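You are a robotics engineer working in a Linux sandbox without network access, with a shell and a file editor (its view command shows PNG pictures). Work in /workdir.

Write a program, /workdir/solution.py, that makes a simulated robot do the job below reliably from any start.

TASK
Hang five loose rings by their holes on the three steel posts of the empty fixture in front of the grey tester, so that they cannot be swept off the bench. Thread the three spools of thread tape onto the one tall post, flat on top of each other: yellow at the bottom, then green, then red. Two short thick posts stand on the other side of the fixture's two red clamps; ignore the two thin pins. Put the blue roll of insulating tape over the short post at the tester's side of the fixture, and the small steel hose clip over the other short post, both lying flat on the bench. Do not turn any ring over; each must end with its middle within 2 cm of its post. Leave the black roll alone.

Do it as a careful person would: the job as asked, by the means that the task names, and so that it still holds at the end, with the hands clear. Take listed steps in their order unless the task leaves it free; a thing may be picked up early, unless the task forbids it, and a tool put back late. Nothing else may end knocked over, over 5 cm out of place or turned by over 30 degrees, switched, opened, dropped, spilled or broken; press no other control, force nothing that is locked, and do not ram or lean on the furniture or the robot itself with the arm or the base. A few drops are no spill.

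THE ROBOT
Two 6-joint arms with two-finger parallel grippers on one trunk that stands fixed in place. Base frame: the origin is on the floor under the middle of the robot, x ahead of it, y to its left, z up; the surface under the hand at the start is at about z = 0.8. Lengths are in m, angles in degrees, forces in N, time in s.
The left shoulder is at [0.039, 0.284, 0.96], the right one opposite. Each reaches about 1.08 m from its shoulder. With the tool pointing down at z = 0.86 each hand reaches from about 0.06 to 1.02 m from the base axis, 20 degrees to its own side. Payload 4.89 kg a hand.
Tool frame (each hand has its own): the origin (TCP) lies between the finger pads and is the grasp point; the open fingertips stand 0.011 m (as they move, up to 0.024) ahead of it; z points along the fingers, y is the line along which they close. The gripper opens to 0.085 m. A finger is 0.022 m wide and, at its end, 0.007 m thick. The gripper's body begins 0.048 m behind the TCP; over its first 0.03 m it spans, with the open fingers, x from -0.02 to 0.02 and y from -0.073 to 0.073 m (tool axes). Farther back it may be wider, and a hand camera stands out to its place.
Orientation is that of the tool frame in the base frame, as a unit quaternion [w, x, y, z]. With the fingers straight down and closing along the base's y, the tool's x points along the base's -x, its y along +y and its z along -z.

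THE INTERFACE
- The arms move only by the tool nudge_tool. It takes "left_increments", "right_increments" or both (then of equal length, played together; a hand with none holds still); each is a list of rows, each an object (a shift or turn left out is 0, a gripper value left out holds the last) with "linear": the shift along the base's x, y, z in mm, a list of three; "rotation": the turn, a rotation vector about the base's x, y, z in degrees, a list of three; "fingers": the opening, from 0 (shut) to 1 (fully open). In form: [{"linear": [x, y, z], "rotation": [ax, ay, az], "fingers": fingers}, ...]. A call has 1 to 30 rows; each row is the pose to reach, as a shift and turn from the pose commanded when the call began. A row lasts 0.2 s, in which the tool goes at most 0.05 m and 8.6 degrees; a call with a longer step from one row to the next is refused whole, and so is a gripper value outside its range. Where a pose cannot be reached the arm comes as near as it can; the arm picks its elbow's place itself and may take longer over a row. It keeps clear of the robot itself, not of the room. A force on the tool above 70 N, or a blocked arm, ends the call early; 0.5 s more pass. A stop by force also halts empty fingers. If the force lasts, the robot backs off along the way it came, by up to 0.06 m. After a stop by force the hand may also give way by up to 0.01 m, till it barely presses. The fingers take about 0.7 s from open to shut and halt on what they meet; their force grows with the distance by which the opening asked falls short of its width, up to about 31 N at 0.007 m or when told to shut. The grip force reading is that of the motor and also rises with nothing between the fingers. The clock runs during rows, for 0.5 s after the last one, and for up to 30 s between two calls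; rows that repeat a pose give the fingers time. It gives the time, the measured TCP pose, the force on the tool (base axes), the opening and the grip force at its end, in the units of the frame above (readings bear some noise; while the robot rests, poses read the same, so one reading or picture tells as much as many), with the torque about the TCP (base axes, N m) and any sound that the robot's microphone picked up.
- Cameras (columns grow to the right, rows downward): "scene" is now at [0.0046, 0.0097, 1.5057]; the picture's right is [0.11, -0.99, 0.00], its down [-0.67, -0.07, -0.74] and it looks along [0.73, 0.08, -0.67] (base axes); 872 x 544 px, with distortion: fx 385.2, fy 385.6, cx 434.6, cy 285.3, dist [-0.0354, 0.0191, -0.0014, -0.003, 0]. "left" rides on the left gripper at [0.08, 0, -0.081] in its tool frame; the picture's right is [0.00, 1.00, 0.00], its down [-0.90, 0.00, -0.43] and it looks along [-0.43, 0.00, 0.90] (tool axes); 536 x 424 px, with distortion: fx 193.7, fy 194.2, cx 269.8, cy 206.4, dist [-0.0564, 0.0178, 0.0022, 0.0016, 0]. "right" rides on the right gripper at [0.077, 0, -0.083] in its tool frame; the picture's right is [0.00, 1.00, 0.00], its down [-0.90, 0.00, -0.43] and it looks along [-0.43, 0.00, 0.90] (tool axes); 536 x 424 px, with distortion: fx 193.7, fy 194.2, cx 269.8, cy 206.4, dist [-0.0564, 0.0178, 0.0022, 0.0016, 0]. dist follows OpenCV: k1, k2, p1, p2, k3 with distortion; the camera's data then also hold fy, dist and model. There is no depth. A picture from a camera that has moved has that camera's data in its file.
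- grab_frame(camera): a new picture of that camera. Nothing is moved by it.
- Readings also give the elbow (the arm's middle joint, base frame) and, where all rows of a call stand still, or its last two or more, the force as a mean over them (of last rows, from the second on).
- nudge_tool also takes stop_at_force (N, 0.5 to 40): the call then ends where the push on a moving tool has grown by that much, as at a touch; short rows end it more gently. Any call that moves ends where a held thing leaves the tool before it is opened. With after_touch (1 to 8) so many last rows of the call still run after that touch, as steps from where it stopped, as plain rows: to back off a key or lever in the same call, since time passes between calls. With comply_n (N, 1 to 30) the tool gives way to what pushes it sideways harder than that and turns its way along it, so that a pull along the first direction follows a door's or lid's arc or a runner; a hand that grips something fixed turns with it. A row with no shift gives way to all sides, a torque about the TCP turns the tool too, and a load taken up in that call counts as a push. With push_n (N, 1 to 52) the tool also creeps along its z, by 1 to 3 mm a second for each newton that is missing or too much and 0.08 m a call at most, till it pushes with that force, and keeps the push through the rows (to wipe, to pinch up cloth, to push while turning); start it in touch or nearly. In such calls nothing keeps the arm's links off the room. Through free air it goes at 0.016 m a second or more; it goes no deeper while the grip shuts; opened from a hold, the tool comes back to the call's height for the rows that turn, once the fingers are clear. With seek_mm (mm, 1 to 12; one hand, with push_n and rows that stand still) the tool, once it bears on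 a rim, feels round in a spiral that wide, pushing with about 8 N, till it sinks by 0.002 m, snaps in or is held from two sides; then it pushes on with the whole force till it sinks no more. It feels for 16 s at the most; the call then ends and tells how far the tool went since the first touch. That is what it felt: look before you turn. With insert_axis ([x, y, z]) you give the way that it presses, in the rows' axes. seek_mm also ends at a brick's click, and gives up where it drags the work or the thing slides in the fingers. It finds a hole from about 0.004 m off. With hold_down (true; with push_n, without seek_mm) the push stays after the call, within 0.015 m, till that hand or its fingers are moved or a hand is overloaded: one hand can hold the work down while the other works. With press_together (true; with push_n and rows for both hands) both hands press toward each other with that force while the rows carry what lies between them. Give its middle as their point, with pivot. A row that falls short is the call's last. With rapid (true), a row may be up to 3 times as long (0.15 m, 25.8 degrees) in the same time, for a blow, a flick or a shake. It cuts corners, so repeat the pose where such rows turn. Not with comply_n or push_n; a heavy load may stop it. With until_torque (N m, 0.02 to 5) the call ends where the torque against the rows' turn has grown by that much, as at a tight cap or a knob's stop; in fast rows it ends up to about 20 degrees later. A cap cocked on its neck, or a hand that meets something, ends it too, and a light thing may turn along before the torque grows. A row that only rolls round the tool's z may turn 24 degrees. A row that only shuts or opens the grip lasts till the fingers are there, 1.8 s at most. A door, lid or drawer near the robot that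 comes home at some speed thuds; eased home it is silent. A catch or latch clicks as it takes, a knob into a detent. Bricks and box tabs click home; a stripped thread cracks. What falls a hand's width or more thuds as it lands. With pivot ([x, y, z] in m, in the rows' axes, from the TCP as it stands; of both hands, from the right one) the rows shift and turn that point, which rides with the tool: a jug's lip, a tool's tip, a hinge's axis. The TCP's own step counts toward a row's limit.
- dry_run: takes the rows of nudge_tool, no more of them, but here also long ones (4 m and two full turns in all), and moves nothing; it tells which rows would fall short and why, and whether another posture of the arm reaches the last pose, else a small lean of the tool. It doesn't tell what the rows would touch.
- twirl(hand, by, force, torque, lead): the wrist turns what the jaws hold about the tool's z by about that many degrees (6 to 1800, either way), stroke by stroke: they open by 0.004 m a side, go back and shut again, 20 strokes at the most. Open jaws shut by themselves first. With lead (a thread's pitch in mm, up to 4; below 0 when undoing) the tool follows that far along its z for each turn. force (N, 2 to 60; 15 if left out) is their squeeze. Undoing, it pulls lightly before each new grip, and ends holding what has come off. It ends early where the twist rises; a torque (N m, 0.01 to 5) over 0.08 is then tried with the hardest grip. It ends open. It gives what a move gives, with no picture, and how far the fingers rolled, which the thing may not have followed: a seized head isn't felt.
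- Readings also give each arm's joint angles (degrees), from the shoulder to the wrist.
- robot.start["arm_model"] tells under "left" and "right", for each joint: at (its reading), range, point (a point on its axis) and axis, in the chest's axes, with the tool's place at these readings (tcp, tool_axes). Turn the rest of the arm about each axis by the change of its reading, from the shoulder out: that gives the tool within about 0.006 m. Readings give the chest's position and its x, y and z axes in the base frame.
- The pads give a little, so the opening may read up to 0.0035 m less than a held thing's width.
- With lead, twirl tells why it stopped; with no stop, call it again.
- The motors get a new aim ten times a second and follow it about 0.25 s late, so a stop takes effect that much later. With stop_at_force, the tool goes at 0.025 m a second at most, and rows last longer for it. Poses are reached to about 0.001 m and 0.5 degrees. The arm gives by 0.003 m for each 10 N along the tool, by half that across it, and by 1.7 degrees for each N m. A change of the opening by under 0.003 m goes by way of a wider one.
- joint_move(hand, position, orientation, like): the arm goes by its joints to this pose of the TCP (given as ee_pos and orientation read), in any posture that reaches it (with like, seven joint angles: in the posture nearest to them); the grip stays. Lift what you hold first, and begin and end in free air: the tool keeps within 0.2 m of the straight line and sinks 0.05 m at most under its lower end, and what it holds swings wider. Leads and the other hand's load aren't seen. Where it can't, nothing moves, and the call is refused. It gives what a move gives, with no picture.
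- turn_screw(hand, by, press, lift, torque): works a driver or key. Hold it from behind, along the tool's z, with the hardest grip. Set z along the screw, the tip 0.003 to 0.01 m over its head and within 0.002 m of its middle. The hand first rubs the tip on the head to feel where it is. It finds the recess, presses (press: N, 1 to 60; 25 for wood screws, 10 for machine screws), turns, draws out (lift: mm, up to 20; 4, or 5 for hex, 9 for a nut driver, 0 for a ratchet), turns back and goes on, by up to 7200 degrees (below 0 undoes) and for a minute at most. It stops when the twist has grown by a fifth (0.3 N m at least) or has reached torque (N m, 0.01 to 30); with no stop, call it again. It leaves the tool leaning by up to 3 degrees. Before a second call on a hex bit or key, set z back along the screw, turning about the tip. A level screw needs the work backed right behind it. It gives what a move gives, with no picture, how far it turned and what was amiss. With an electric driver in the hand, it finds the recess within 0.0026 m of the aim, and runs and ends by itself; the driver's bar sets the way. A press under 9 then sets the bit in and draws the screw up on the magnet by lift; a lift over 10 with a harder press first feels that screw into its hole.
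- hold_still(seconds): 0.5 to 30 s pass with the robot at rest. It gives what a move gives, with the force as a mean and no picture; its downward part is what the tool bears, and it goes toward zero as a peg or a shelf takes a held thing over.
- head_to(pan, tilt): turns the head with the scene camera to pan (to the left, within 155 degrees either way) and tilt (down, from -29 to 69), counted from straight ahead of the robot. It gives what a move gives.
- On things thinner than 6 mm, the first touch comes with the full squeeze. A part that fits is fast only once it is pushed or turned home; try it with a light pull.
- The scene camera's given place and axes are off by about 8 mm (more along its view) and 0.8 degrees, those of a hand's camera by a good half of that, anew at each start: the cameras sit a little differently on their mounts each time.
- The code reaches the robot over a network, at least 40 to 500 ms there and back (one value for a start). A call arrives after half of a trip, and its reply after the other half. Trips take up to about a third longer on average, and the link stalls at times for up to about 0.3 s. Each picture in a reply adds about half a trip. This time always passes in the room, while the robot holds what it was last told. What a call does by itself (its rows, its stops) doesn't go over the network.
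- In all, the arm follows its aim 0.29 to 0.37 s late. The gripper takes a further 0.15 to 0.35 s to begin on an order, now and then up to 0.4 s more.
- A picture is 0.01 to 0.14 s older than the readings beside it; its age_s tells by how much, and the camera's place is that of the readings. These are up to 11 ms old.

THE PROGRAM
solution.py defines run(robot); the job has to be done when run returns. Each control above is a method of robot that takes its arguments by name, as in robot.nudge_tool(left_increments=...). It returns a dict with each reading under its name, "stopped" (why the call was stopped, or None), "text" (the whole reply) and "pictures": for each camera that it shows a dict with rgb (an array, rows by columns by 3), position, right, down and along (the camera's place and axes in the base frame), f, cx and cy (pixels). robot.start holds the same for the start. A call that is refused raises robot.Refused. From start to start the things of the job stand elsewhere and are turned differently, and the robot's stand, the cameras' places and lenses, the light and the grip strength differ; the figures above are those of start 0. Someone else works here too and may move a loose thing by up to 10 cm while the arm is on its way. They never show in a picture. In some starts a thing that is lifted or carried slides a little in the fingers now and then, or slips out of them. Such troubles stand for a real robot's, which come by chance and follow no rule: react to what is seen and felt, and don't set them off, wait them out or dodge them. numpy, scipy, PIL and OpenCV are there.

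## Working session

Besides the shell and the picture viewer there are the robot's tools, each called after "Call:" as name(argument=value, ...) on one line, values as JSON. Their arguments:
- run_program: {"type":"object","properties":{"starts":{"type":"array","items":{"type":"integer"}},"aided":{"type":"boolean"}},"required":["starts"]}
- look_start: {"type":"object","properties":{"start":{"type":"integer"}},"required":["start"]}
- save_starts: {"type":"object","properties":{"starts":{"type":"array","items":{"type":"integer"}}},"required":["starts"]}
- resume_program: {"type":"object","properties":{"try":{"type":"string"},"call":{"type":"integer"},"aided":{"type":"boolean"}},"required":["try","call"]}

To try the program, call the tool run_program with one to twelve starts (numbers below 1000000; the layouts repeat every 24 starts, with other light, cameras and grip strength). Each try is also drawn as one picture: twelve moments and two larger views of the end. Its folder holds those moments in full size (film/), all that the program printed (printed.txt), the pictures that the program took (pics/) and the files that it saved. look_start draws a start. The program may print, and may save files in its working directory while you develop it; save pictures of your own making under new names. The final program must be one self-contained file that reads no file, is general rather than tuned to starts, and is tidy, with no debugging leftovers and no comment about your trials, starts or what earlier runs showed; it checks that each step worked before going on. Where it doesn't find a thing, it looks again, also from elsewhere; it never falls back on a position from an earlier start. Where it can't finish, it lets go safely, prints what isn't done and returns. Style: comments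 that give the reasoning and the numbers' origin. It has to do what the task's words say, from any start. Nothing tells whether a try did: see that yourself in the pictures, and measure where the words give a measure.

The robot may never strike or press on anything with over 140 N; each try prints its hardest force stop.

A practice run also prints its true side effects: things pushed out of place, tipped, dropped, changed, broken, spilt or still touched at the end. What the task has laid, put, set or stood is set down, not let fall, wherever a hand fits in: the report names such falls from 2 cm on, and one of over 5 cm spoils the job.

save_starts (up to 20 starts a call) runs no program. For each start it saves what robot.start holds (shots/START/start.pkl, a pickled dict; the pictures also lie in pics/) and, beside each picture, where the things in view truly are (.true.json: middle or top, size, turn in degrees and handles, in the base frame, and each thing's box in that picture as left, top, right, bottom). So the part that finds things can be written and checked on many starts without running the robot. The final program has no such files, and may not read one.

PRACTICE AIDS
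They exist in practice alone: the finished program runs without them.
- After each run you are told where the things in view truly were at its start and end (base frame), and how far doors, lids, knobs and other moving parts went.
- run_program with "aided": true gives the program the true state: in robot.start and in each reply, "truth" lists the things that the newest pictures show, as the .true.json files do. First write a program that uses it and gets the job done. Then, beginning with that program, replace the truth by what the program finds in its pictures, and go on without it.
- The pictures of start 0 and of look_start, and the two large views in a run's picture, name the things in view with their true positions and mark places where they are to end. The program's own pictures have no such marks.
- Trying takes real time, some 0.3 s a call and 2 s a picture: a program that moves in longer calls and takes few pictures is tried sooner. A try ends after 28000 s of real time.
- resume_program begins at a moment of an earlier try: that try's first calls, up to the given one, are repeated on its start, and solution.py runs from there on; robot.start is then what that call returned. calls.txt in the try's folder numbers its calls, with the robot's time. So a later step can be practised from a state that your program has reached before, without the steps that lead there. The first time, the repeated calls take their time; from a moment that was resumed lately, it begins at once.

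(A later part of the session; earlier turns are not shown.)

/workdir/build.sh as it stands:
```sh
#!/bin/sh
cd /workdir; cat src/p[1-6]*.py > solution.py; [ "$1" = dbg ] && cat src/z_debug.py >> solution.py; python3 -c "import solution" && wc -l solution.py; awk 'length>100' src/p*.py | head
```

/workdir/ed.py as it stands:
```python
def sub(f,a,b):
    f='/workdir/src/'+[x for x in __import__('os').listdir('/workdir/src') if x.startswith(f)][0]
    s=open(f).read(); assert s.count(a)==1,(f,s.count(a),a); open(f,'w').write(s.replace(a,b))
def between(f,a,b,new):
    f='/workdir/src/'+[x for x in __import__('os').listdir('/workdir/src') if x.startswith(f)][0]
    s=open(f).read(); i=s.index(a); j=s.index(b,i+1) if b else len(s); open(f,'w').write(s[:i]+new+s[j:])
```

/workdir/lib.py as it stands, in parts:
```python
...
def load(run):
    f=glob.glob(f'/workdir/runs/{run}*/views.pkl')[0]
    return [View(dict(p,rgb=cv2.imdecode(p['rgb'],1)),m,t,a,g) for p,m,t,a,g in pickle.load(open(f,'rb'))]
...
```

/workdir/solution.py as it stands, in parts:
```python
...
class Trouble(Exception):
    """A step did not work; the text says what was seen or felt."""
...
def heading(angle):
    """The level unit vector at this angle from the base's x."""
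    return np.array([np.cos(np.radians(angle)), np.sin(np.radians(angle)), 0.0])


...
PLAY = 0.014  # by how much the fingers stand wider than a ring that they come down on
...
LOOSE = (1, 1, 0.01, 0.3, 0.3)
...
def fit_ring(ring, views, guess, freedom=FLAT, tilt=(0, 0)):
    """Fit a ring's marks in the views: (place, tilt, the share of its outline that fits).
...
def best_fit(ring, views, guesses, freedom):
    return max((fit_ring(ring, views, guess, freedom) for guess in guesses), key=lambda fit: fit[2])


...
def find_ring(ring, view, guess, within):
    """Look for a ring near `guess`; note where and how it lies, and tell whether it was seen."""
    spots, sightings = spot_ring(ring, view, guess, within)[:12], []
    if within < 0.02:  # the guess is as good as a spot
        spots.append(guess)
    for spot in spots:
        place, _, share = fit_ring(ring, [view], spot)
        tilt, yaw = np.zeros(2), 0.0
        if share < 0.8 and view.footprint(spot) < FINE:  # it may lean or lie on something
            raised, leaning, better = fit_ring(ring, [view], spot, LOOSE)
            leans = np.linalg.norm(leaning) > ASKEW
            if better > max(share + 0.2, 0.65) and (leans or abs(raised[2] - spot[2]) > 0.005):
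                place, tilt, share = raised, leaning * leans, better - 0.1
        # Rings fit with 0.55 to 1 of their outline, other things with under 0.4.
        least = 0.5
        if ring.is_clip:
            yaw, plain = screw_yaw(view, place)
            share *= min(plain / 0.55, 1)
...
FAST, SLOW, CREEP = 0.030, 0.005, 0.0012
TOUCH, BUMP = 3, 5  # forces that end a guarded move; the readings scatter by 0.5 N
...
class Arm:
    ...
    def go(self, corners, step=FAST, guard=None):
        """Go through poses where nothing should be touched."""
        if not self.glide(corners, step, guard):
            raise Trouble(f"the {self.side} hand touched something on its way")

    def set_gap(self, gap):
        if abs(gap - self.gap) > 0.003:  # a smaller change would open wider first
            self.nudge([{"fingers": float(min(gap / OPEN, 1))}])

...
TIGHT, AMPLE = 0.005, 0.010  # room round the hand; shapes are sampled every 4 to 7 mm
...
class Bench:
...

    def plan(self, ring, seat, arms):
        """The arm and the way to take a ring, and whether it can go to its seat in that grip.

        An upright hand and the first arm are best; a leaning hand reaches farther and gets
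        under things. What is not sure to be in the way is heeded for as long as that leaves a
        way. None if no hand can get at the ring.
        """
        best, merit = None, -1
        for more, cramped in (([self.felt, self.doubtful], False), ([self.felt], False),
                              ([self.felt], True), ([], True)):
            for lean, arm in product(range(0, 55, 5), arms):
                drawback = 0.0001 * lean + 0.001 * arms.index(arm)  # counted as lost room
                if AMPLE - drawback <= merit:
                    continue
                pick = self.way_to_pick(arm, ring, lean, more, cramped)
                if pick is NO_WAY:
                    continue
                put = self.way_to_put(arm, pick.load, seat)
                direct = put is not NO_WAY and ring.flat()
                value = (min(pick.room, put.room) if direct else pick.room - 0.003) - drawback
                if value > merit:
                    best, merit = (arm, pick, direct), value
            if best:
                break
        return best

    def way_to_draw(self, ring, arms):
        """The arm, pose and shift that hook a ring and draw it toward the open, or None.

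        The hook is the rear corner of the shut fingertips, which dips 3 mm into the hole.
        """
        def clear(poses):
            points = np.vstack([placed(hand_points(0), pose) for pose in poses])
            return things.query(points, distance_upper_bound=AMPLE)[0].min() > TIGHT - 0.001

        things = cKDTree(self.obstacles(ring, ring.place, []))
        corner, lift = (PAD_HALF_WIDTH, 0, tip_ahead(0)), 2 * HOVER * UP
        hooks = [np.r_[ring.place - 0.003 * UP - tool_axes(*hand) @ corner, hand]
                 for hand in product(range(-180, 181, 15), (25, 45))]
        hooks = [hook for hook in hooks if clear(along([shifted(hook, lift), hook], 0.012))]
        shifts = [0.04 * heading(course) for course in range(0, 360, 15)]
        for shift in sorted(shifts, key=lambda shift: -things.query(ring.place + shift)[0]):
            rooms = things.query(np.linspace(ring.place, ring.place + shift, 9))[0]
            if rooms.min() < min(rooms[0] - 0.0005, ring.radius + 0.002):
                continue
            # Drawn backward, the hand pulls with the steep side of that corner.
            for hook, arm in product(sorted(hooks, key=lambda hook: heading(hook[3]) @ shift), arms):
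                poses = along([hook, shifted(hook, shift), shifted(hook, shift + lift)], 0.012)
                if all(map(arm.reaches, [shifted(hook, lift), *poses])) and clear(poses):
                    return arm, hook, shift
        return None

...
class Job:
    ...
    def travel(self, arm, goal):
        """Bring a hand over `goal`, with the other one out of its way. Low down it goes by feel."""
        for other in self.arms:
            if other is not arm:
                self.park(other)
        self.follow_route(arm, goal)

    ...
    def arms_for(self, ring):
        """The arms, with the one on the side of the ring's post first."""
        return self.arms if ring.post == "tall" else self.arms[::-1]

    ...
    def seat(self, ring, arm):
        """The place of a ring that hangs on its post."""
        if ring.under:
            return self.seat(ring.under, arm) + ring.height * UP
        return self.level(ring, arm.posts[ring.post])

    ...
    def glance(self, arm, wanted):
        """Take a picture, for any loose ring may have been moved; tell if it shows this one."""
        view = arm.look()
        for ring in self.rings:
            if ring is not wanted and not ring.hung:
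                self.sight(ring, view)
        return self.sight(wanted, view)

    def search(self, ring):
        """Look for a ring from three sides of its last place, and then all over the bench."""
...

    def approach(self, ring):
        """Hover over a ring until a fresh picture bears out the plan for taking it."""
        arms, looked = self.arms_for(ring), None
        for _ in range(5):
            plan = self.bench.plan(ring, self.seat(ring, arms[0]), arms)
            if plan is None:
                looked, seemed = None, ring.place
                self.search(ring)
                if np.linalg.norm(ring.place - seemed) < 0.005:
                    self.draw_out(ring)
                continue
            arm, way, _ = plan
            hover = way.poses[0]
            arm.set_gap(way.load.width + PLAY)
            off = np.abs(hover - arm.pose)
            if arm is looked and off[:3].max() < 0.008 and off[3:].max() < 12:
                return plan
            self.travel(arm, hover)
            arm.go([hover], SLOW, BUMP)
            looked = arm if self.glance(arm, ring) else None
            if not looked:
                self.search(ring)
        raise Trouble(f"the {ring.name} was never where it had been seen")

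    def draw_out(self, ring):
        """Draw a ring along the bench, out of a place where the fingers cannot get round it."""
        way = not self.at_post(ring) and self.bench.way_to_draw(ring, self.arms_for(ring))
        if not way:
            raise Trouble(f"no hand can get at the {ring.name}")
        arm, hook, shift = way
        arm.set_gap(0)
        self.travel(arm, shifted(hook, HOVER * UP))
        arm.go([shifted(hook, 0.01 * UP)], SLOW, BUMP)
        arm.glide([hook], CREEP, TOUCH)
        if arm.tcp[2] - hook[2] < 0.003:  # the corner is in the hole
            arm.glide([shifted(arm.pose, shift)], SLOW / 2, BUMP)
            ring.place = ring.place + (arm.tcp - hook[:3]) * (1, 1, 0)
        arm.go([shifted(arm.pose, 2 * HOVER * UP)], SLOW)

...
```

View /workdir/o.png

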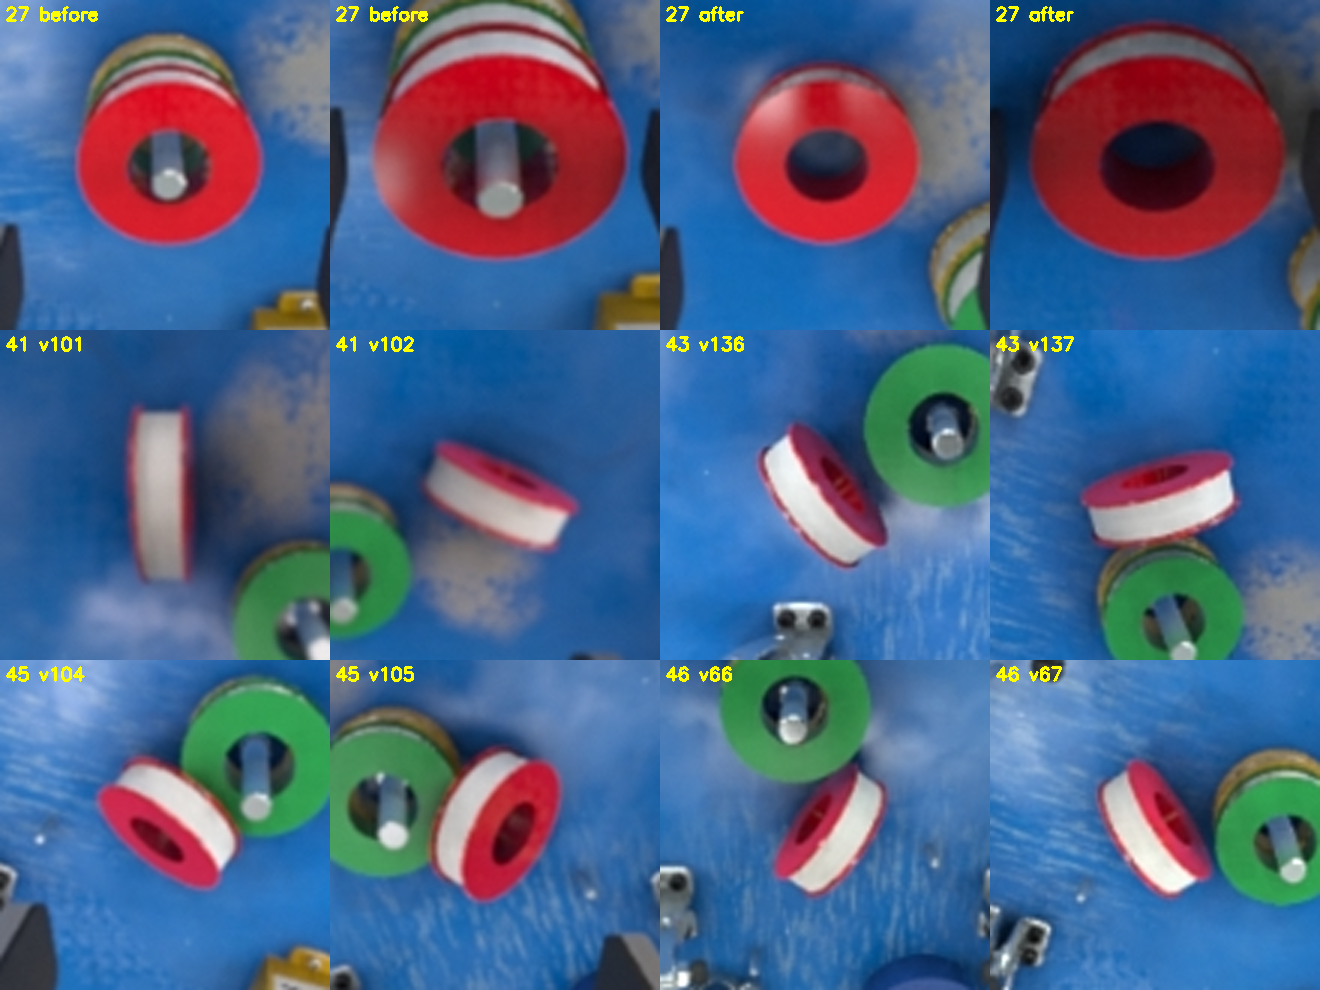

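View /workdir/o2.png

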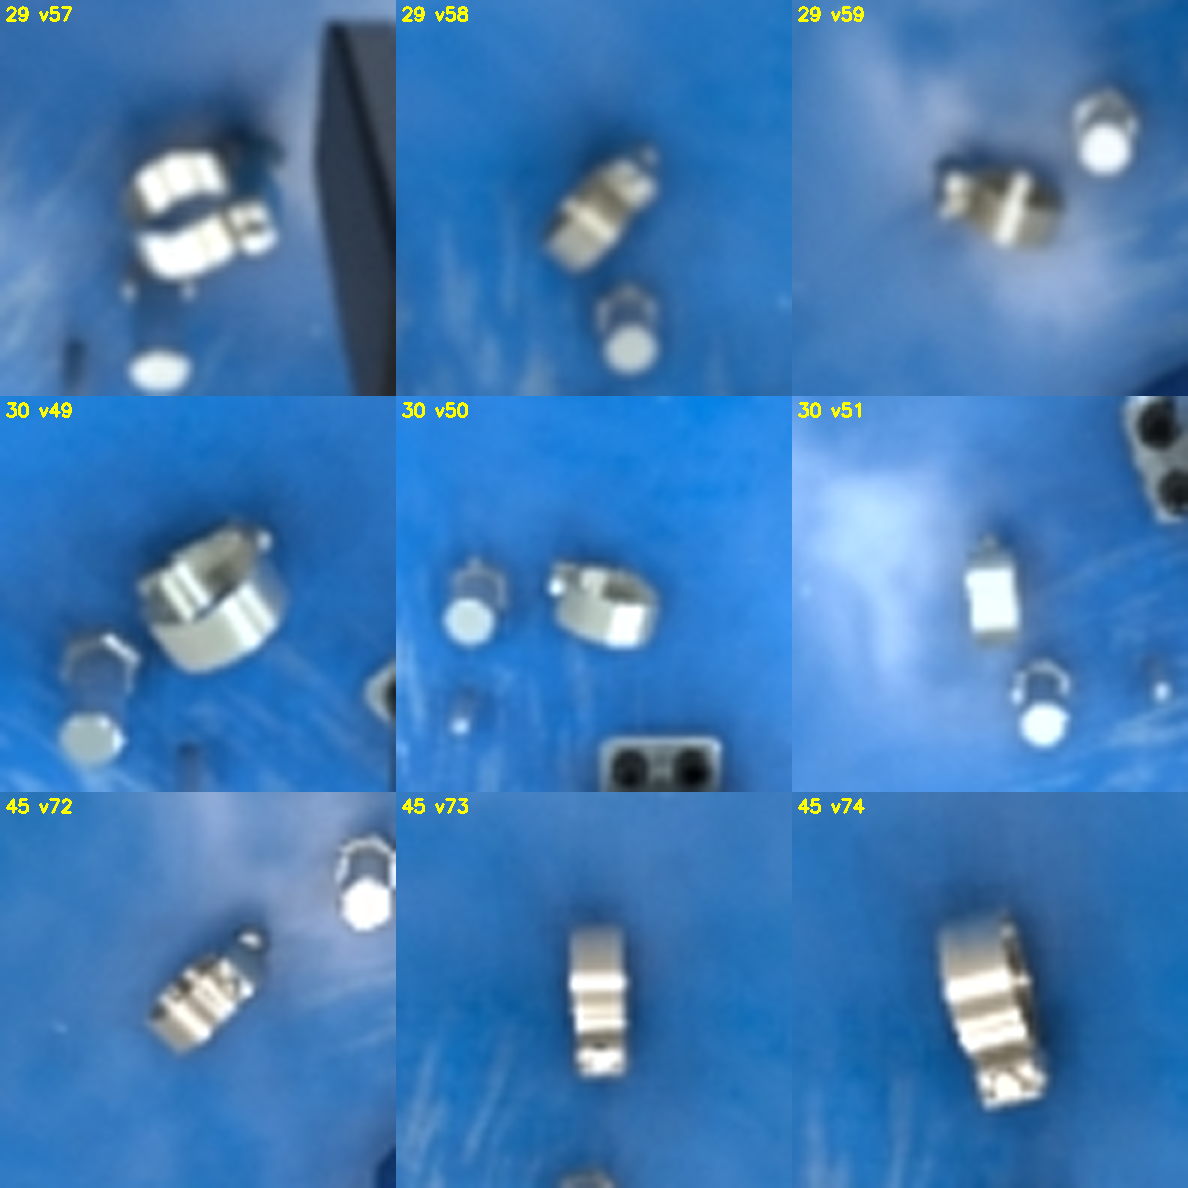

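```bash
cd /workdir; sed -n '/STAGE 1/,/STAGE 2/p' runs/013_start43/dbg.txt | sed -n '/DROPPED/,$p' | grep -E "plan|find hose" | cut -c11-150 | head -24; echo; sed -n '/STAGE 0/,/STAGE 1/p' runs/013_start41/dbg.txt | sed -n '/DROPPED/,$p' | grep -E "plan|find hose" | cut -c11-150 | head -14; echo;  sed -n '/STAGE 4/,$p' runs/013_start25/dbg.txt | sed -n '/DROPPED/,$p' | grep -vE "look|route" | cut -c11-170 | head -70
```

```text
plan hose clip right [  0.768  -0.075   0.826 118.      0.   ] room 6 w 19 back 60 True
  find hose clip 0.01 True [ 0.7756 -0.074   0.8078] [0. 0.] -82.0 F0.83
plan hose clip right [  0.777  -0.08    0.826 105.      0.   ] room 10 w 23 back 0 True
  find hose clip 0.01 True [ 0.7756 -0.0741  0.8078] [0. 0.] -80.0 F1.00
plan hose clip right [  0.778  -0.086   0.826 100.     50.   ] room 5 w 19 back 60 True
  find hose clip 0.01 False [ 0.7756 -0.0741  0.8078] [0. 0.] -80.0 F0.42 F0.48
  find hose clip 0.2 False [ 0.7756 -0.0741  0.8078] [0. 0.] -80.0 F0.48 F0.00 F0.00 F0.00 F0.00 F0.00 F0.00 F0.00 L0.00(z0 t0) F0.00
  find hose clip 0.01 True [ 0.7755 -0.0742  0.8078] [0. 0.] -80.0 F0.92
plan hose clip right [  0.778  -0.086   0.826 100.     50.   ] room 6 w 19 back 60 True
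  find hose clip 0.01 False [ 0.7755 -0.0742  0.8078] [0. 0.] -80.0 F0.33 F0.50
  find hose clip 0.2 False [ 0.7755 -0.0742  0.8078] [0. 0.] -80.0 F0.38 F0.00 F0.00 F0.00 F0.00 F0.00 F0.00 F0.00 L0.00(z0 t0) F0.00
  find hose clip 0.01 True [ 0.7755 -0.0739  0.8078] [0. 0.] -82.0 F0.94
plan hose clip right [  0.777  -0.08    0.826 105.      0.   ] room 10 w 23 back 0 True
  find hose clip 0.01 True [ 0.7754 -0.0742  0.8078] [0. 0.] -82.0 F0.98
plan hose clip right [ 0.777 -0.086  0.826 98.    50.   ] room 5 w 19 back 60 True
  find hose clip 0.01 False [ 0.7754 -0.0742  0.8078] [0. 0.] -82.0 F0.44 F0.50
  find hose clip 0.2 False [ 0.7754 -0.0742  0.8078] [0. 0.] -82.0 F0.00 F0.38 F0.00 F0.00 F0.00 F0.00 L0.00(z0 t0) F0.00 F0.00 L0.00(z0 t0)
  find hose clip 0.01 True [ 0.7753 -0.0739  0.8078] [0. 0.] -80.0 F0.96
plan hose clip right [  0.777  -0.086   0.826 100.     50.   ] room 5 w 19 back 60 True
  find hose clip 0.01 False [ 0.7753 -0.0739  0.8078] [0. 0.] -80.0 F0.52 F0.50
  find hose clip 0.2 False [ 0.7753 -0.0739  0.8078] [0. 0.] -80.0 F0.00 F0.54 F0.00 F0.00 F0.00 F0.00 F0.00 F0.00 L0.00(z0 t0) F0.00
  find hose clip 0.01 True [ 0.7756 -0.0743  0.8078] [0. 0.] -82.0 F0.96
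plan hose clip right [ 0.777 -0.086  0.826 98.    50.   ] room 5 w 19 back 60 True
  find hose clip 0.01 False [ 0.7756 -0.0743  0.8078] [0. 0.] -82.0 F0.42 F0.54

plan hose clip right [ 0.8   -0.026  0.826 75.     0.   ] room 10 w 24 back 0 True
  find hose clip 0.01 False [ 0.7985 -0.0191  0.8078] [0. 0.] -98.0 F0.00 L0.00(z0 t0)
  find hose clip 0.2 True [ 0.7933 -0.0069  0.8078] [0. 0.] -66.0 F0.00 F1.00
plan hose clip right [ 0.789 -0.012  0.828 24.    25.   ] room 7 w 26 back 60 True
  find hose clip 0.01 True [ 0.7937 -0.0071  0.8078] [0. 0.] -74.0 F0.67 F0.65
plan hose clip right [ 0.794 -0.015  0.825 45.     0.   ] room 10 w 30 back 60 True
  find hose clip 0.01 True [ 0.7933 -0.0072  0.8078] [0. 0.] -66.0 F0.92
plan hose clip right [ 0.789 -0.013  0.828 24.    25.   ] room 8 w 26 back 60 True
  find hose clip 0.01 True [ 0.7934 -0.0072  0.8078] [0. 0.] -56.0 F0.67 F0.67
plan hose clip right [ 0.793 -0.011  0.827 34.    10.   ] room 6 w 26 back 60 True
  find hose clip 0.01 True [ 0.793  -0.0076  0.8078] [0. 0.] -70.0 F0.73 F0.73
plan hose clip right [ 0.786 -0.014  0.828 20.    35.   ] room 5 w 26 back 0 True
  find hose clip 0.01 True [ 0.7933 -0.0073  0.8078] [0. 0.] -70.0 F0.75 L0.77(z3 t2) F0.75 L0.77(z3 t2)
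plan hose clip left [ 0.785 -0.014  0.827 20.    40.   ] room 5 w 26 back 0 True

DROPPED at d 9 a 227 [0.8331 0.1413 0.8769]
===== red spool
  find red spool 0.01 True [0.8261 0.1379 0.8589] [ 31. -31.] 0.0 F0.38 L0.86(z14 t43) F0.24 L0.45(z4 t17)
INSPECT red spool False [-13.2 -10.3  14.1] tilt 14.7 share 0.36
plan red spool left [   0.826    0.138    0.866 -130.       0.   ] room 10 w 54 back 0 False
  find black roll 0.01 True [0.6202 0.1505 0.8188] [0. 0.] 0.0 L0.36(z-5 t15) L0.27(z-2 t25) L0.26(z0 t10) F1.02
  find red spool 0.01 False [0.8261 0.1379 0.8589] [ 31. -31.] 0.0 F0.11 L0.12(z-4 t19)
  find red spool 0.24 False [0.8261 0.1379 0.8589] [ 31. -31.] 0.0 
  find red spool 0.01 False [0.8261 0.1379 0.8589] [ 31. -31.] 0.0 F0.18 L0.34(z1 t32)
  find red spool 0.27 False [0.8261 0.1379 0.8589] [ 31. -31.] 0.0 
  find red spool 0.01 True [0.8267 0.138  0.8572] [ 29. -31.] 0.0 F0.53 L0.82(z-2 t42) F0.53 L0.80(z-1 t43)
plan red spool left [ 0.827  0.138  0.864 40.     0.   ] room 10 w 54 back 0 False
  find black roll 0.01 True [0.6195 0.1502 0.8188] [0. 0.] 0.0 F1.00
  find red spool 0.01 False [0.8267 0.138  0.8572] [ 29. -31.] 0.0 F0.48 L0.65(z0 t9) F0.48 L0.66(z-0 t10)
  find red spool 0.24 False [0.8267 0.138  0.8572] [ 29. -31.] 0.0 
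  find red spool 0.01 False [0.8267 0.138  0.8572] [ 29. -31.] 0.0 F0.16 L0.28(z-5 t27)
  find red spool 0.27 False [0.8267 0.138  0.8572] [ 29. -31.] 0.0 
  find red spool 0.01 True [0.8275 0.1388 0.8572] [0. 0.] 0.0 F0.57 L0.59(z-2 t18) F0.56 L0.58(z-4 t14)
plan red spool left [ 0.827  0.139  0.864 20.     0.   ] room 10 w 54 back 0 True
  find red spool 0.01 True [0.8264 0.1383 0.8578] [ 28. -31.] 0.0 F0.34 L0.54(z-1 t25) F0.45 L0.84(z1 t42)
plan red spool left [ 0.826  0.138  0.865 40.     0.   ] room 10 w 54 back 0 False
  find black roll 0.01 True [0.6197 0.1501 0.8188] [0. 0.] 0.0 F0.96
  find red spool 0.01 False [0.8264 0.1383 0.8578] [ 28. -31.] 0.0 F0.50 L0.65(z-0 t9) F0.45 L0.65(z-0 t9)
  find red spool 0.24 False [0.8264 0.1383 0.8578] [ 28. -31.] 0.0 
  find red spool 0.01 False [0.8264 0.1383 0.8578] [ 28. -31.] 0.0 F0.21 L0.25(z2 t23)
  find red spool 0.27 False [0.8264 0.1383 0.8578] [ 28. -31.] 0.0 
  find red spool 0.01 True [0.8272 0.1387 0.8578] [0. 0.] 0.0 F0.54 L0.57(z-3 t18) F0.56 L0.57(z-6 t16)
plan red spool left [ 0.827  0.139  0.865 20.     0.   ] room 10 w 54 back 0 True
  find red spool 0.01 True [0.8266 0.1383 0.8577] [ 28. -31.] 0.0 F0.40 L0.56(z-2 t24) F0.48 L0.86(z-0 t42)
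TROUBLE the red spool was never where it had been seen 
plan red spool left [ 0.827  0.138  0.865 40.     0.   ] room 10 w 54 back 0 False
  find black roll 0.01 True [0.6197 0.15   0.8188] [0. 0.] 0.0 F1.00
  find red spool 0.01 True [0.8279 0.1392 0.8577] [0. 0.] 0.0 F0.51 L0.65(z-0 t9) F0.53 L0.66(z-0 t10)
plan red spool left [ 0.828  0.139  0.865 40.     0.   ] room 10 w 54 back 0 True
TROUBLE the red spool is no longer between the fingers F0.24
plan red spool left [ 0.828  0.139  0.865 40.     0.   ] room 10 w 54 back 0 True
  find black roll 0.01 True [0.6195 0.15   0.8188] [0. 0.] 0.0 F1.00
  find red spool 0.01 True [0.8275 0.1391 0.8578] [0. 0.] 0.0 F0.54 L0.66(z-1 t7) F0.54 L0.66(z-1 t7)
plan red spool left [ 0.827  0.139  0.865 40.     0.   ] room 10 w 54 back 0 True
TROUBLE the red spool is no longer between the fingers F0.24
plan red spool left [ 0.827  0.139  0.865 40.     0.   ] room 10 w 54 back 0 True
  find black roll 0.01 True [0.6195 0.1499 0.8188] [0. 0.] 0.0 F0.96
  find red spool 0.01 True [0.8274 0.139  0.8578] [0. 0.] 0.0 F0.51 L0.65(z-1 t7) F0.51 L0.65(z-1 t7)
plan red spool left [ 0.827  0.139  0.865 40.     0.   ] room 10 w 54 back 0 True
TROUBLE the red spool is no longer between the fingers F0.24
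plan red spool left [ 0.827  0.139  0.865 40.     0.   ] room 10 w 54 back 0 True
  find black roll 0.01 True [0.6192 0.1501 0.8188] [0. 0.] 0.0 F0.96
  find red spool 0.01 True [0.8264 0.1383 0.8577] [ 27. -31.] 0.0 F0.51 L0.99(z-0 t41)
plan red spool left [ 0.826  0.138  0.865 40.     0.   ] room 10 w 54 back 0 False
picked gap 0.05 held [0.1 0.  7.9] 
  stop left [0.7194 0.1806 0.8359] [-0.5, 0.2, 0.8] 0.05 stopped in row 15 (left hand): the force on the tool changed by as much as was asked; the 
let go off by [-119.9   32.3  -16.8]
plan red spool left [ 0.719  0.181  0.822 40.     0.   ] room 10 w 54 back 0 True
  find black roll 0.01 True [0.6193 0.1498 0.8188] [0. 0.] 0.0 F1.00
  find red spool 0.01 True [0.7246 0.1854 0.8148] [0. 0.] 0.0 F0.96
plan red spool left [ 0.725  0.185  0.822 40.     0.   ] room 10 w 54 back 0 True
picked gap 0.0501 held [0.7 0.  7.5] F0.99
  load gap 0.0497 held [0.2 0.3 2.3] F0.27 F0.29 F0.14 L1.00(z5 t1) L1.00(z5 t1) L0.42(z-9 t2)
  stop left [0.8398 0.1479 0.851 ] [-0.6, -0.5, 1.0] 0.0497 stopped in row 11 (left hand): the force on the tool changed by as much as was asked; the 
let go off by [ 0.2 -0.2  3.9]
  find red spool 0.01 True [0.837  0.147  0.8487] [0. 0.] 0.0 F0.62 L0.94(z-4 t1) F0.62 L0.94(z-4 t1)
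INSPECT red spool True [ 0.5 -0.2 -0.9] tilt 0.4 share 0.93
hung red spool
end
```

```bash
cd /workdir; cat > e5.py <<'E'
from ed import *
between('p6','    def approach(self, ring):','    def draw_out(','''    def approach(self, ring):
        """Hover over a ring, with a plan for taking it that rests on a fresh picture."""
        arms, looked, steady = self.arms_for(ring), None, 0
        for _ in range(6):
            plan, seemed = self.bench.plan(ring, self.seat(ring, arms[0]), arms), ring.place
            if plan:
                arm, way, _ = plan
                hover = way.poses[0]
                arm.set_gap(way.load.width + PLAY)
                off = np.abs(hover - arm.pose)
                if arm is looked and off[:3].max() < 0.008 and off[3:].max() < 12:
                    return plan
                self.travel(arm, hover)
                arm.go([hover], SLOW, BUMP)
                if steady == 2:  # it lies still; only the choice between like grips has changed
                    return plan
            looked = arm if plan and self.glance(arm, ring) else None
            if not looked:
                self.search(ring)
            steady = steady + 1 if np.linalg.norm(ring.place - seemed) < 0.002 else 0
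            if steady and not plan:
                self.draw_out(ring)
                steady = 0
        raise Trouble(f"the {ring.name} was never where it had been seen")

''')
between('p5','    def plan(self, ring, seat, arms):','                pick = self.way_to_pick','''    def plan(self, ring, seat, arms):
        """The arm and the way to take a ring, and whether it can go to its seat in that grip.

        A square grip, an upright hand and the first arm are best. A leaning hand reaches
        farther and gets under things, but past 45 degrees its camera would meet the bench. What
        is not sure to be in the way is heeded for as long as that leaves a way. None if no hand
        can get at the ring.
        """
        best, merit = None, -1
        for more in ([self.felt, self.doubtful], [self.felt], []):
            for cramped, lean, arm in product((False, True), range(0, 50, 5), arms):
                # Drawbacks are counted as lost room.
                drawback = 0.004 * cramped + 0.0001 * lean + 0.001 * arms.index(arm)
                if AMPLE - drawback <= merit:
                    continue
''')
sub('p5','''product(range(-180, 181, 15), (25, 45))]''','''product(range(-180, 181, 15), (15, 30, 45))]''')
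sub('p5','''            for hook, arm in product(sorted(hooks, key=lambda hook: heading(hook[3]) @ shift), arms):
''','''            hooks.sort(key=lambda hook: heading(hook[3]) @ shift)
            for hook, arm in product(hooks, arms):
''')
sub('p3','''    return max((fit_ring(ring, views, guess, freedom) for guess in guesses), key=lambda fit: fit[2])
''','''    """The best of the fits from these guesses, begun both level and at the last known tilt."""
    return max((fit_ring(ring, views, guess, freedom, tilt) for guess in guesses
                for tilt in {(0, 0), tuple(ring.tilt)}), key=lambda fit: fit[2])
''')
sub('p3','''better = fit_ring(ring, [view], spot, LOOSE)''','''better = best_fit(ring, [view], [spot], LOOSE)''')
E
python3 e5.py; ./build.sh dbg; grep -n "def sub\|place, tilt, share\|best_fit" solution.py | head -20; cat t13.py
```

```text
1439 solution.py
529:def best_fit(ring, views, guesses, freedom):
564:            raised, leaning, better = best_fit(ring, [view], [spot], LOOSE)
567:                place, tilt, share = raised, leaning * leans, better - 0.1
1163:        place, tilt, share = best_fit(ring, views, (ring.place, seat, seat + NUT * UP), LOOSE)
1244:        place, tilt, share = best_fit(ring, [view], guesses, FLAT)
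1246:            moved = best_fit(ring, [view], guesses, TIPPED if ring.is_clip else LOOSE)
1248:                place, tilt, share = moved
1418:_wrap(globals(), "best_fit", _bf)
from lib import *
for run in sys.argv[1:]:
    t0=time.time(); job,V=replay(run); s=int(run.split('start')[1]); d,th=dev.start(s%24); t1=time.time()
    sp=[t for t in th if t['name']=='thread tape spool']; ro=[t for t in th if t['name']=='insulating tape']; c=[t for t in th if t['name']=='hose clip']
    ro.sort(key=lambda t:t['centre'][1])
    print(run,round(t1-t0),[None if r.place is None else round(1000*np.hypot(*(r.place[:2]-t['centre'][:2])),1).item() for r,t in zip(job.rings,sp+ro[:1]+c+ro[1:])], job.rings[4].yaw, c[0]['yaw'],end=' ')
    clip=job.rings[4]
    for r in job.rings[:4]: r.place=job.seat(r,job.arms[0])
    p=job.bench.plan(clip,job.seat(clip,job.arms[1]),job.arms[::-1]); print(p and (p[0].side,p[1].poses[-1][3:],round(p[1].room,4),p[1].load.width,p[2]),round(time.time()-t1))
```

```bash
cd /workdir && ls && ls runs | tail -20 && cat build.sh && wc -l src/*.py
```

```text
build.sh
c1.txt
c4.txt
cal2.py
cal3.py
cal_test.py
clamp_test.py
cov_012_start41_1.pkl
cov_012_start41_4.pkl
dev.py
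e1.py
e2.py
e3.py
e4.py
e5.py
ed.py
grip_test.py
lib.py
o.png
o2.png
off1.py
pics
post_test.py
runs
shots
show.sh
solution.py
solution_v1.py
src
src_v1
src_v2
start0
t1.py
t10.py
t11.py
t12.py
t13.py
t2.py
t20.py
t21.py
t22.py
t23.py
t24.py
t25.py
t26.py
t27.py
t28.py
t3.py
t4.py
t5.py
t6.py
t7.py
t8.py
t9.py
v
012_start39
012_start40
012_start41
012_start43
012_start44
012_start45
012_start46
012_start48
012_start58
012_start66
012_start76
012_start95
013_start25
013_start27
013_start29
013_start30
013_start41
013_start43
013_start45
013_start46
#!/bin/sh
cd /workdir; cat src/p[1-6]*.py > solution.py; [ "$1" = dbg ] && cat src/z_debug.py >> solution.py; python3 -c "import solution" && wc -l solution.py; awk 'length>100' src/p*.py | head
  190 src/p1_model.py
  188 src/p2_view.py
  248 src/p3_find.py
  149 src/p4_arm.py
  235 src/p5_plan.py
  364 src/p6_job.py
   38 src/x_exp1.py
   29 src/x_exp2.py
   40 src/x_exp3.py
   65 src/z_debug.py
 1546 total
```

```bash
cd /workdir && cat src/p1_model.py src/p2_view.py
```

```text
"""Hang five rings on the posts of the test fixture.

The two hand cameras do all the looking. The program surveys the bench, finds the fixture by
its clamps, corrects each camera's mount on the bench's own texture, and maps what stands in
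the way. Each ring is then gripped from outside, carried low, measured in the fingers, lowered
over its post until it bears, and looked at again once it is free.

Lengths are in metres and angles in degrees. A ring's place is the middle of its top face.
"""
from collections import namedtuple
from functools import lru_cache
from itertools import groupby, product

import cv2
import numpy as np
from scipy import ndimage
from scipy.optimize import least_squares
from scipy.spatial import cKDTree
from scipy.spatial.transform import Rotation

UP = np.array([0.0, 0.0, 1.0])


class Trouble(Exception):
    """A step did not work; the text says what was seen or felt."""


# ------------------------------------------------------------------------------- shapes

def heading(angle):
    """The level unit vector at this angle from the base's x."""
    return np.array([np.cos(np.radians(angle)), np.sin(np.radians(angle)), 0.0])


def turn(angle):
    """The matrix that turns about the vertical."""
    return np.array([heading(angle), heading(angle + 90), UP]).T


def wrap(angle):
    return (angle + 180) % 360 - 180


def spaced(low, high, step):
    return np.linspace(low, high, int(np.ceil(abs(high - low) / step)) + 1)


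def block(xs, ys, zs, step=0.004):
    """Points on the surface of a box that spans these ranges."""
    grid = np.stack(np.meshgrid(*(spaced(*r, step) for r in (xs, ys, zs)), indexing="ij"), -1)
    skin = np.ones(grid.shape[:3], bool)
    skin[1:-1, 1:-1, 1:-1] = False
    return grid[skin]


def bar(start, end, across, width, thickness, step=0.004):
    """Points on a box from start to end, with its width along the unit vector `across`."""
    along = np.subtract(end, start)
    length = np.linalg.norm(along)
    axes = np.array([along / length, across, np.cross(along / length, across)])
    return start + block((0, length), (-width / 2, width / 2),
                         (-thickness / 2, thickness / 2), step) @ axes


def drum(radius, low, high, step=0.004):
    """Points on the wall of an upright cylinder."""
    rim = [radius * heading(a) for a in spaced(0, 360, np.degrees(step / radius))]
    return np.vstack([rim + z * UP for z in spaced(low, high, step)])


# --------------------------------------------------------------------------- the things
# All sizes in this section were measured on the things in calibrated hand-camera pictures.

# The fixture's own frame lies on the bench midway between its clamps, with x toward the
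# tester. Each post is given by the middle of its top.
POSTS = {"tall": (-0.020, 0.097, 0.055), "far": (0.043, -0.053, 0.022),
         "near": (-0.044, -0.053, 0.022)}
POST_RADIUS = 0.005
NUT = 0.004  # the height of the nut at the foot of each post
HANDLE = (0.129, 0.0, 0.072)  # the middle of the rear clamp's red handle
CLAMP_FOOT = (0.080, 0.0, 0.005)


def clamp_points():
    """The two open clamps and the two thin pins; one half is the other turned round."""
    y = (0, 1, 0)
    half = np.vstack([
        block((0.067, 0.094), (-0.021, 0.021), (0, 0.008)),  # foot with its screws
        block((0.067, 0.096), (-0.008, 0.008), (0, 0.030)),  # body
        bar((0.093, 0, 0.014), (0.116, 0, 0.052), y, 0.016, 0.020),  # lever
        bar((0.118, 0, 0.055), (0.141, 0, 0.087), y, 0.016, 0.024),  # handle
        block((0.066, 0.082), (-0.007, 0.007), (0.030, 0.064)),  # raised arm
        block((0.054, 0.088), (-0.007, 0.007), (0.046, 0.064)),  # spindle
        drum(0.002, 0, 0.016) + (0.040, 0.029, 0)])  # thin pin
    return np.vstack([half, half @ turn(180).T])


class Ring:
    """A loose ring: its shape, its looks, and where it was last seen.

    `marks` are the circles on its top face that are measured: a radius, and whether the
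    `tint` channel rises (+1) or falls (-1) outward there, or peaks (0).
    """

    def __init__(self, name, tint, radius, hole, height, marks, post=None, under=None):
        self.name, self.tint, self.marks = name, tint, marks
        self.radius, self.hole, self.height = radius, hole, height
        self.post, self.under = post, under
        self.is_clip = len(marks) == 1
        self.squeeze = 2 * radius - 0.010  # the opening asked for; 7 mm short gives full force
        self.place, self.tilt = None, np.zeros(2)
        self.yaw = 0.0  # the way from the clip's middle to its screw
        self.hung = False

    def flat(self):
        return not self.tilt.any()

    def body(self):
        """Points on its outside, from the middle of its top face."""
        points = np.vstack([drum(r, -self.height, 0) for r in (self.hole, self.radius)])
        if self.is_clip:
            points = np.vstack([points, block(*CLIP_SCREW, (-self.height, 0)) @ turn(self.yaw).T])
        return points


CLIP_SCREW = ((0.0095, 0.0165), (-0.009, 0.013))  # screw and housing: outward, sideways


def make_rings():
    """The five rings in the order of the job, and the black roll that is only steered round."""
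    spool = (0.027, 0.012, 0.015, [(0.0122, 1), (0.027, -1)])
    roll = ("pale", 0.031, 0.0165, 0.019, [(0.0172, 1), (0.0203, -1)])  # marks: cardboard core
    yellow = Ring("yellow spool", "yellow", *spool, "tall")
    green = Ring("green spool", "green", *spool, "tall", yellow)
    red = Ring("red spool", "red", *spool, "tall", green)
    blue = Ring("blue roll", *roll, "far")
    clip = Ring("hose clip", "pale", 0.0095, 0.0088, 0.008, [(0.0092, 0)], "near")
    return [yellow, green, red, blue, clip, Ring("black roll", *roll)]


# -------------------------------------------------------------------------- the gripper

OPEN = 0.085
PAD_HALF_WIDTH = 0.011
PLAY = 0.014  # by how much the fingers stand wider than a ring that they come down on


def tip_ahead(gap):
    """How far the fingertips stand ahead of the TCP.

    They swing on 57.5 mm links, which gives the stated 11 mm when open and 24 mm when shut.
    """
    return np.sqrt(0.0575 ** 2 - (gap / 2 - 0.0055) ** 2) - 0.0331


def gripper_parts(gap):
    """The convex parts that the hand's own camera can see, as points in the tool frame.

    The sizes are the stated ones, filled in from side views of the gripper.
    """
    y, tip, x = gap / 2, tip_ahead(gap), (1, 0, 0)
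    pad = (-PAD_HALF_WIDTH, PAD_HALF_WIDTH)
    finger = [
        block(pad, (y, y + 0.007), (tip - 0.038, tip)),
        block(pad, (y + 0.007, y + 0.0135), (tip - 0.038, tip - 0.008), 0.007),
        block((-0.0135, 0.0135), (y, y + 0.016), (tip - 0.052, tip - 0.037), 0.007),
        block((-0.0135, 0.0135), (y + 0.016, y + 0.031), (tip - 0.057, tip - 0.042), 0.007),
        bar((0, y + 0.008, tip - 0.047), (0, 0.013, -0.077), x, 0.038, 0.013, 0.007),
        bar((0, y + 0.025, tip - 0.049), (0, 0.061, tip - 0.101), x, 0.027, 0.014, 0.007)]
    palm = block((-0.016, 0.016), (-0.042, 0.042), (-0.097, -0.048), 0.007)
    return finger + [part * (1, -1, 1) for part in finger] + [palm]


@lru_cache(maxsize=None)
def hand_points(gap):
    """The whole hand in the tool frame: gripper, wrist, the box on its back, and camera."""
    return np.vstack(gripper_parts(gap) + [
        drum(0.038, -0.180, -0.097, 0.010),
        block((-0.053, -0.032), (-0.016, 0.016), (-0.122, -0.080), 0.007),
        block((0.037, 0.100), (-0.016, 0.016), (-0.122, -0.079), 0.007)])


def tool_axes(yaw, lean):
    """The tool's orientation: fingers down, then leant toward `yaw`, camera trailing.

    The fingers always close along a level line, so a ring gripped flat stays flat at any yaw.
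    """
    c, s = np.cos(np.radians(lean)), np.sin(np.radians(lean))
    return turn(yaw) @ np.array([[-c, 0, s], [0, 1, 0], [-s, 0, -c]])


# ----------------------------------------------------------------------------- pictures

FINE, COARSE = 0.0015, 0.0035  # a pixel's footprint that is fit to measure a ring, and to find it


def ground_grid(middle, half, step, z):
    """A level square of points; rows run along the base's x and columns along its y."""
    line = np.arange(-round(half / step), round(half / step) + 1) * step
    return np.stack(np.broadcast_arrays(middle[0] + line[:, None], middle[1] + line, z), -1)


class View:
    """One picture from a hand camera, with the geometry to measure in it."""

    def __init__(self, picture, mount, tcp, axes, gap):
        self.picture, self.tcp, self.axes, self.gap = picture, tcp, axes, gap
        self.mount = mount  # shift and turn of the camera on its mount, shared by the hand
        self.frame = np.array([picture[k] for k in ("right", "down", "along")])
        # The stated principal point counts from the pixels' corners, OpenCV from their middles.
        self.lens = np.array([[picture["f"], 0, picture["cx"] - 0.5],
                              [0, picture["fy"], picture["cy"] - 0.5], [0, 0, 1]])
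        self.hidden = None
        self.mask_gripper()

    def camera(self, mount=None):
        mount = self.mount if mount is None else mount
        return (self.picture["position"] + mount[:3] @ self.frame,
                Rotation.from_rotvec(mount[3:]).as_matrix().T @ self.frame)

    def pixels(self, points, mount=None):
        eye, frame = self.camera(mount)
        local = (points - eye) @ frame.T
        depth = np.maximum(local[..., 2], 1e-3)  # what is behind the lens lands far outside
        x, y = (np.clip(local[..., i] / depth, -3, 3) for i in (0, 1))
        k1, k2, p1, p2, k3 = self.picture["dist"]
        r2 = x * x + y * y
        gain = 1 + r2 * (k1 + r2 * (k2 + r2 * k3))
        bent = np.stack([x * gain + 2 * p1 * x * y + p2 * (r2 + 2 * x * x),
                         y * gain + 2 * p2 * x * y + p1 * (r2 + 2 * y * y)], -1)
        return bent * self.lens.diagonal()[:2] + self.lens[:2, 2]

    def on_plane(self, points, origin, normal=UP, mount=None):
        """Slide points along their lines of sight onto a plane.

        With `mount`, the same pixels are traced for that mount instead of the present one.
        """
        eye, frame = self.camera()
        sight = (points - eye) @ frame.T
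        eye, frame = self.camera(mount)
        sight = sight @ frame
        return eye + sight * ((origin - eye) @ normal / (sight @ normal))[..., None]

    def mask_gripper(self):
        """Mark the pixels that the gripper covers; a mount 6 mm off moves them by 12 px."""
        mask = np.zeros(self.picture["rgb"].shape[:2], np.uint8)
        for part in gripper_parts(self.gap):
            outline = cv2.convexHull(self.pixels(self.tcp + part @ self.axes.T).astype(np.float32))
            cv2.fillConvexPoly(mask, outline.round().astype(np.int32), 1)
        grow = 3 if self.mount.any() else 25
        self.hidden = cv2.dilate(mask, np.ones((grow, grow), np.uint8)) > 0

    def channel(self, name):
        """One number a pixel that sets a kind of thing off against the blue bench."""
        r, g, b = np.moveaxis(self.picture["rgb"].astype(np.float32), -1, 0)
        if name == "yellow":
            return np.minimum(r, g) - b
        if name == "green":
            return g - np.maximum(r, b)
        if name == "red":
            return r - np.maximum(g, b) - np.maximum(g - b, 0)
        if name == "pale":  # steel and cardboard; the bench is darkest in red
            return 0.7 * r + 0.3 * g
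        blueness = (b - r) / (b + 20)  # bench 0.5 to 0.9, grey things under 0.2
        if name == "blue":
            return blueness
        bench = (blueness > 0.38) & (b > 75) & (b > g)
        return cv2.erode(bench.astype(np.float32), np.ones((3, 3), np.uint8))

    def sample(self, name, points):
        """A channel at a 2-D array of points; NaN where the camera does not see them."""
        image = np.where(self.hidden, np.float32("nan"), self.channel(name))
        where = self.pixels(points).astype(np.float32)
        return cv2.remap(image, where, None, cv2.INTER_LINEAR, borderValue=np.nan)

    def footprint(self, points):
        """The length on a level surface that a pixel covers there, in the worst direction."""
        offset = points - self.camera()[0]
        return (offset ** 2).sum(-1) / np.maximum(-offset[..., 2], 1e-3) / self.picture["f"]


def mean_seen(maps, fewest=1):
    """The mean over the views that see each point; 0 where too few do."""
    total = count = 0
    for values in maps:
        total, count = total + np.nan_to_num(values), count + np.isfinite(values)
    return np.where(count >= fewest, total / np.maximum(count, 1), 0).astype(np.float32)


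def correlate(image, template, weight, faint):
    """Normalised correlation with a template; NaN where under 60 % of it is in view.

    Contrast as low as `faint` is taken for grain and scores little.
    """
    seen = np.isfinite(image)
    if not seen.any():
        return image
    image = np.where(seen, image - np.median(image[seen]), 0).astype(np.float32)
    weight = (weight / weight.sum()).astype(np.float32)
    variance = cv2.filter2D(image ** 2, -1, weight) - cv2.filter2D(image, -1, weight) ** 2
    spread = np.sqrt(np.maximum(variance, 0) + faint ** 2)
    spread[cv2.filter2D(seen.astype(np.float32), -1, weight) < 0.6] = np.nan
    template = template - (template * weight).sum()
    kernel = template * weight / np.sqrt((template ** 2 * weight).sum())
    return cv2.filter2D(image, -1, kernel.astype(np.float32)) / spread


def peaks(score, apart, least):
    """The (row, column) of local maxima over `least`, best first."""
    found = np.argwhere((score == ndimage.maximum_filter(score, apart)) & (score > least))
    return sorted(map(tuple, found), key=lambda cell: -score[cell])


# -------------------------------------------------------------------- camera calibration

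def match_texture(views, middle, search):
    """Pairs of points in two views that show the same patch of the bench near `middle`."""
    step, patch = 0.001, 11  # 23 mm patches hold a few scratches or specks
    grid = ground_grid(middle, 0.22, step, middle[2])
    images, usable = [], []
    for view in views:
        image = np.log(view.sample("pale", grid) + 20)
        seen = np.isfinite(image) & (view.footprint(grid) < 0.004)
        image = np.nan_to_num(image, nan=4.5)
        # Glare wanders with the viewpoint, but is smooth: keep the fine detail only.
        detail = cv2.GaussianBlur(image, (0, 0), 0.9) - cv2.GaussianBlur(image, (0, 0), 3)
        images.append(np.tanh(detail / 0.06))
        usable.append(cv2.erode(seen.astype(np.uint8), np.ones((29, 29)), borderValue=0))
    pairs, wide = [], patch + search
    for i, first in enumerate(images):
        corners = cv2.goodFeaturesToTrack(first, 150, 0.003, 14, mask=usable[i], blockSize=15)
        corners = [] if corners is None else corners.reshape(-1, 2).astype(int)
        for j, second in enumerate(images):
            found = []
            for c, r in corners if j != i else ():
                if not (usable[j][r, c] and wide <= min(r, c) and max(r, c) < len(grid) - wide):
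                    continue
                score = cv2.matchTemplate(
                    second[r - wide:r + wide + 1, c - wide:c + wide + 1],
                    first[r - patch:r + patch + 1, c - patch:c + patch + 1], cv2.TM_CCOEFF_NORMED)
                _, best, _, (u, v) = cv2.minMaxLoc(score)
                if best > 0.65 and 0 < min(u, v) and max(u, v) < 2 * search:
                    shift = [v + vertex(*score[v - 1:v + 2, u]) - search,
                             u + vertex(*score[v, u - 1:u + 2]) - search, 0]
                    found.append((grid[r, c], grid[r, c] + step * np.array(shift)))
            if found:
                pairs.append((views[i], views[j], *np.swapaxes(found, 0, 1)))
    return pairs


def vertex(before, peak, after):
    """Where the parabola through three samples tops, from the middle one."""
    return 0.5 * (before - after) / min(before - 2 * peak + after, -1e-9)


def calibrate(views, middle):
    """Correct the views' common mount until they agree on the bench; tell whether they do.

    The stated mount is some 5 mm and half a degree off, more than the clip's play on its post.
    """
    def misses(mount):  # in pixels: lengths on the bench would reward a shrunken world
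        return np.concatenate([
            b.pixels(a.on_plane(in_a, middle, mount=mount), mount) - b.pixels(in_b)
            for a, b, in_a, in_b in pairs]).ravel()

    shared = views[0].mount
    for search, scales in ((22, (3, 1, 0.3)), (4, (0.25,))):
        pairs, mount = match_texture(views, middle, search), shared.copy()
        if not pairs:
            return False
        for scale in scales:  # a robust loss drops what stands above the bench
            mount = least_squares(misses, mount, loss="cauchy", f_scale=scale, x_scale=0.001).x
        agree = np.linalg.norm(misses(mount).reshape(-1, 2), axis=1) < 0.6
        shared[:] = mount
        for view in views:
            view.mask_gripper()
    return agree.sum() > 100 and agree.mean() > 0.5 and np.linalg.norm(shared[:3]) < 0.025
```

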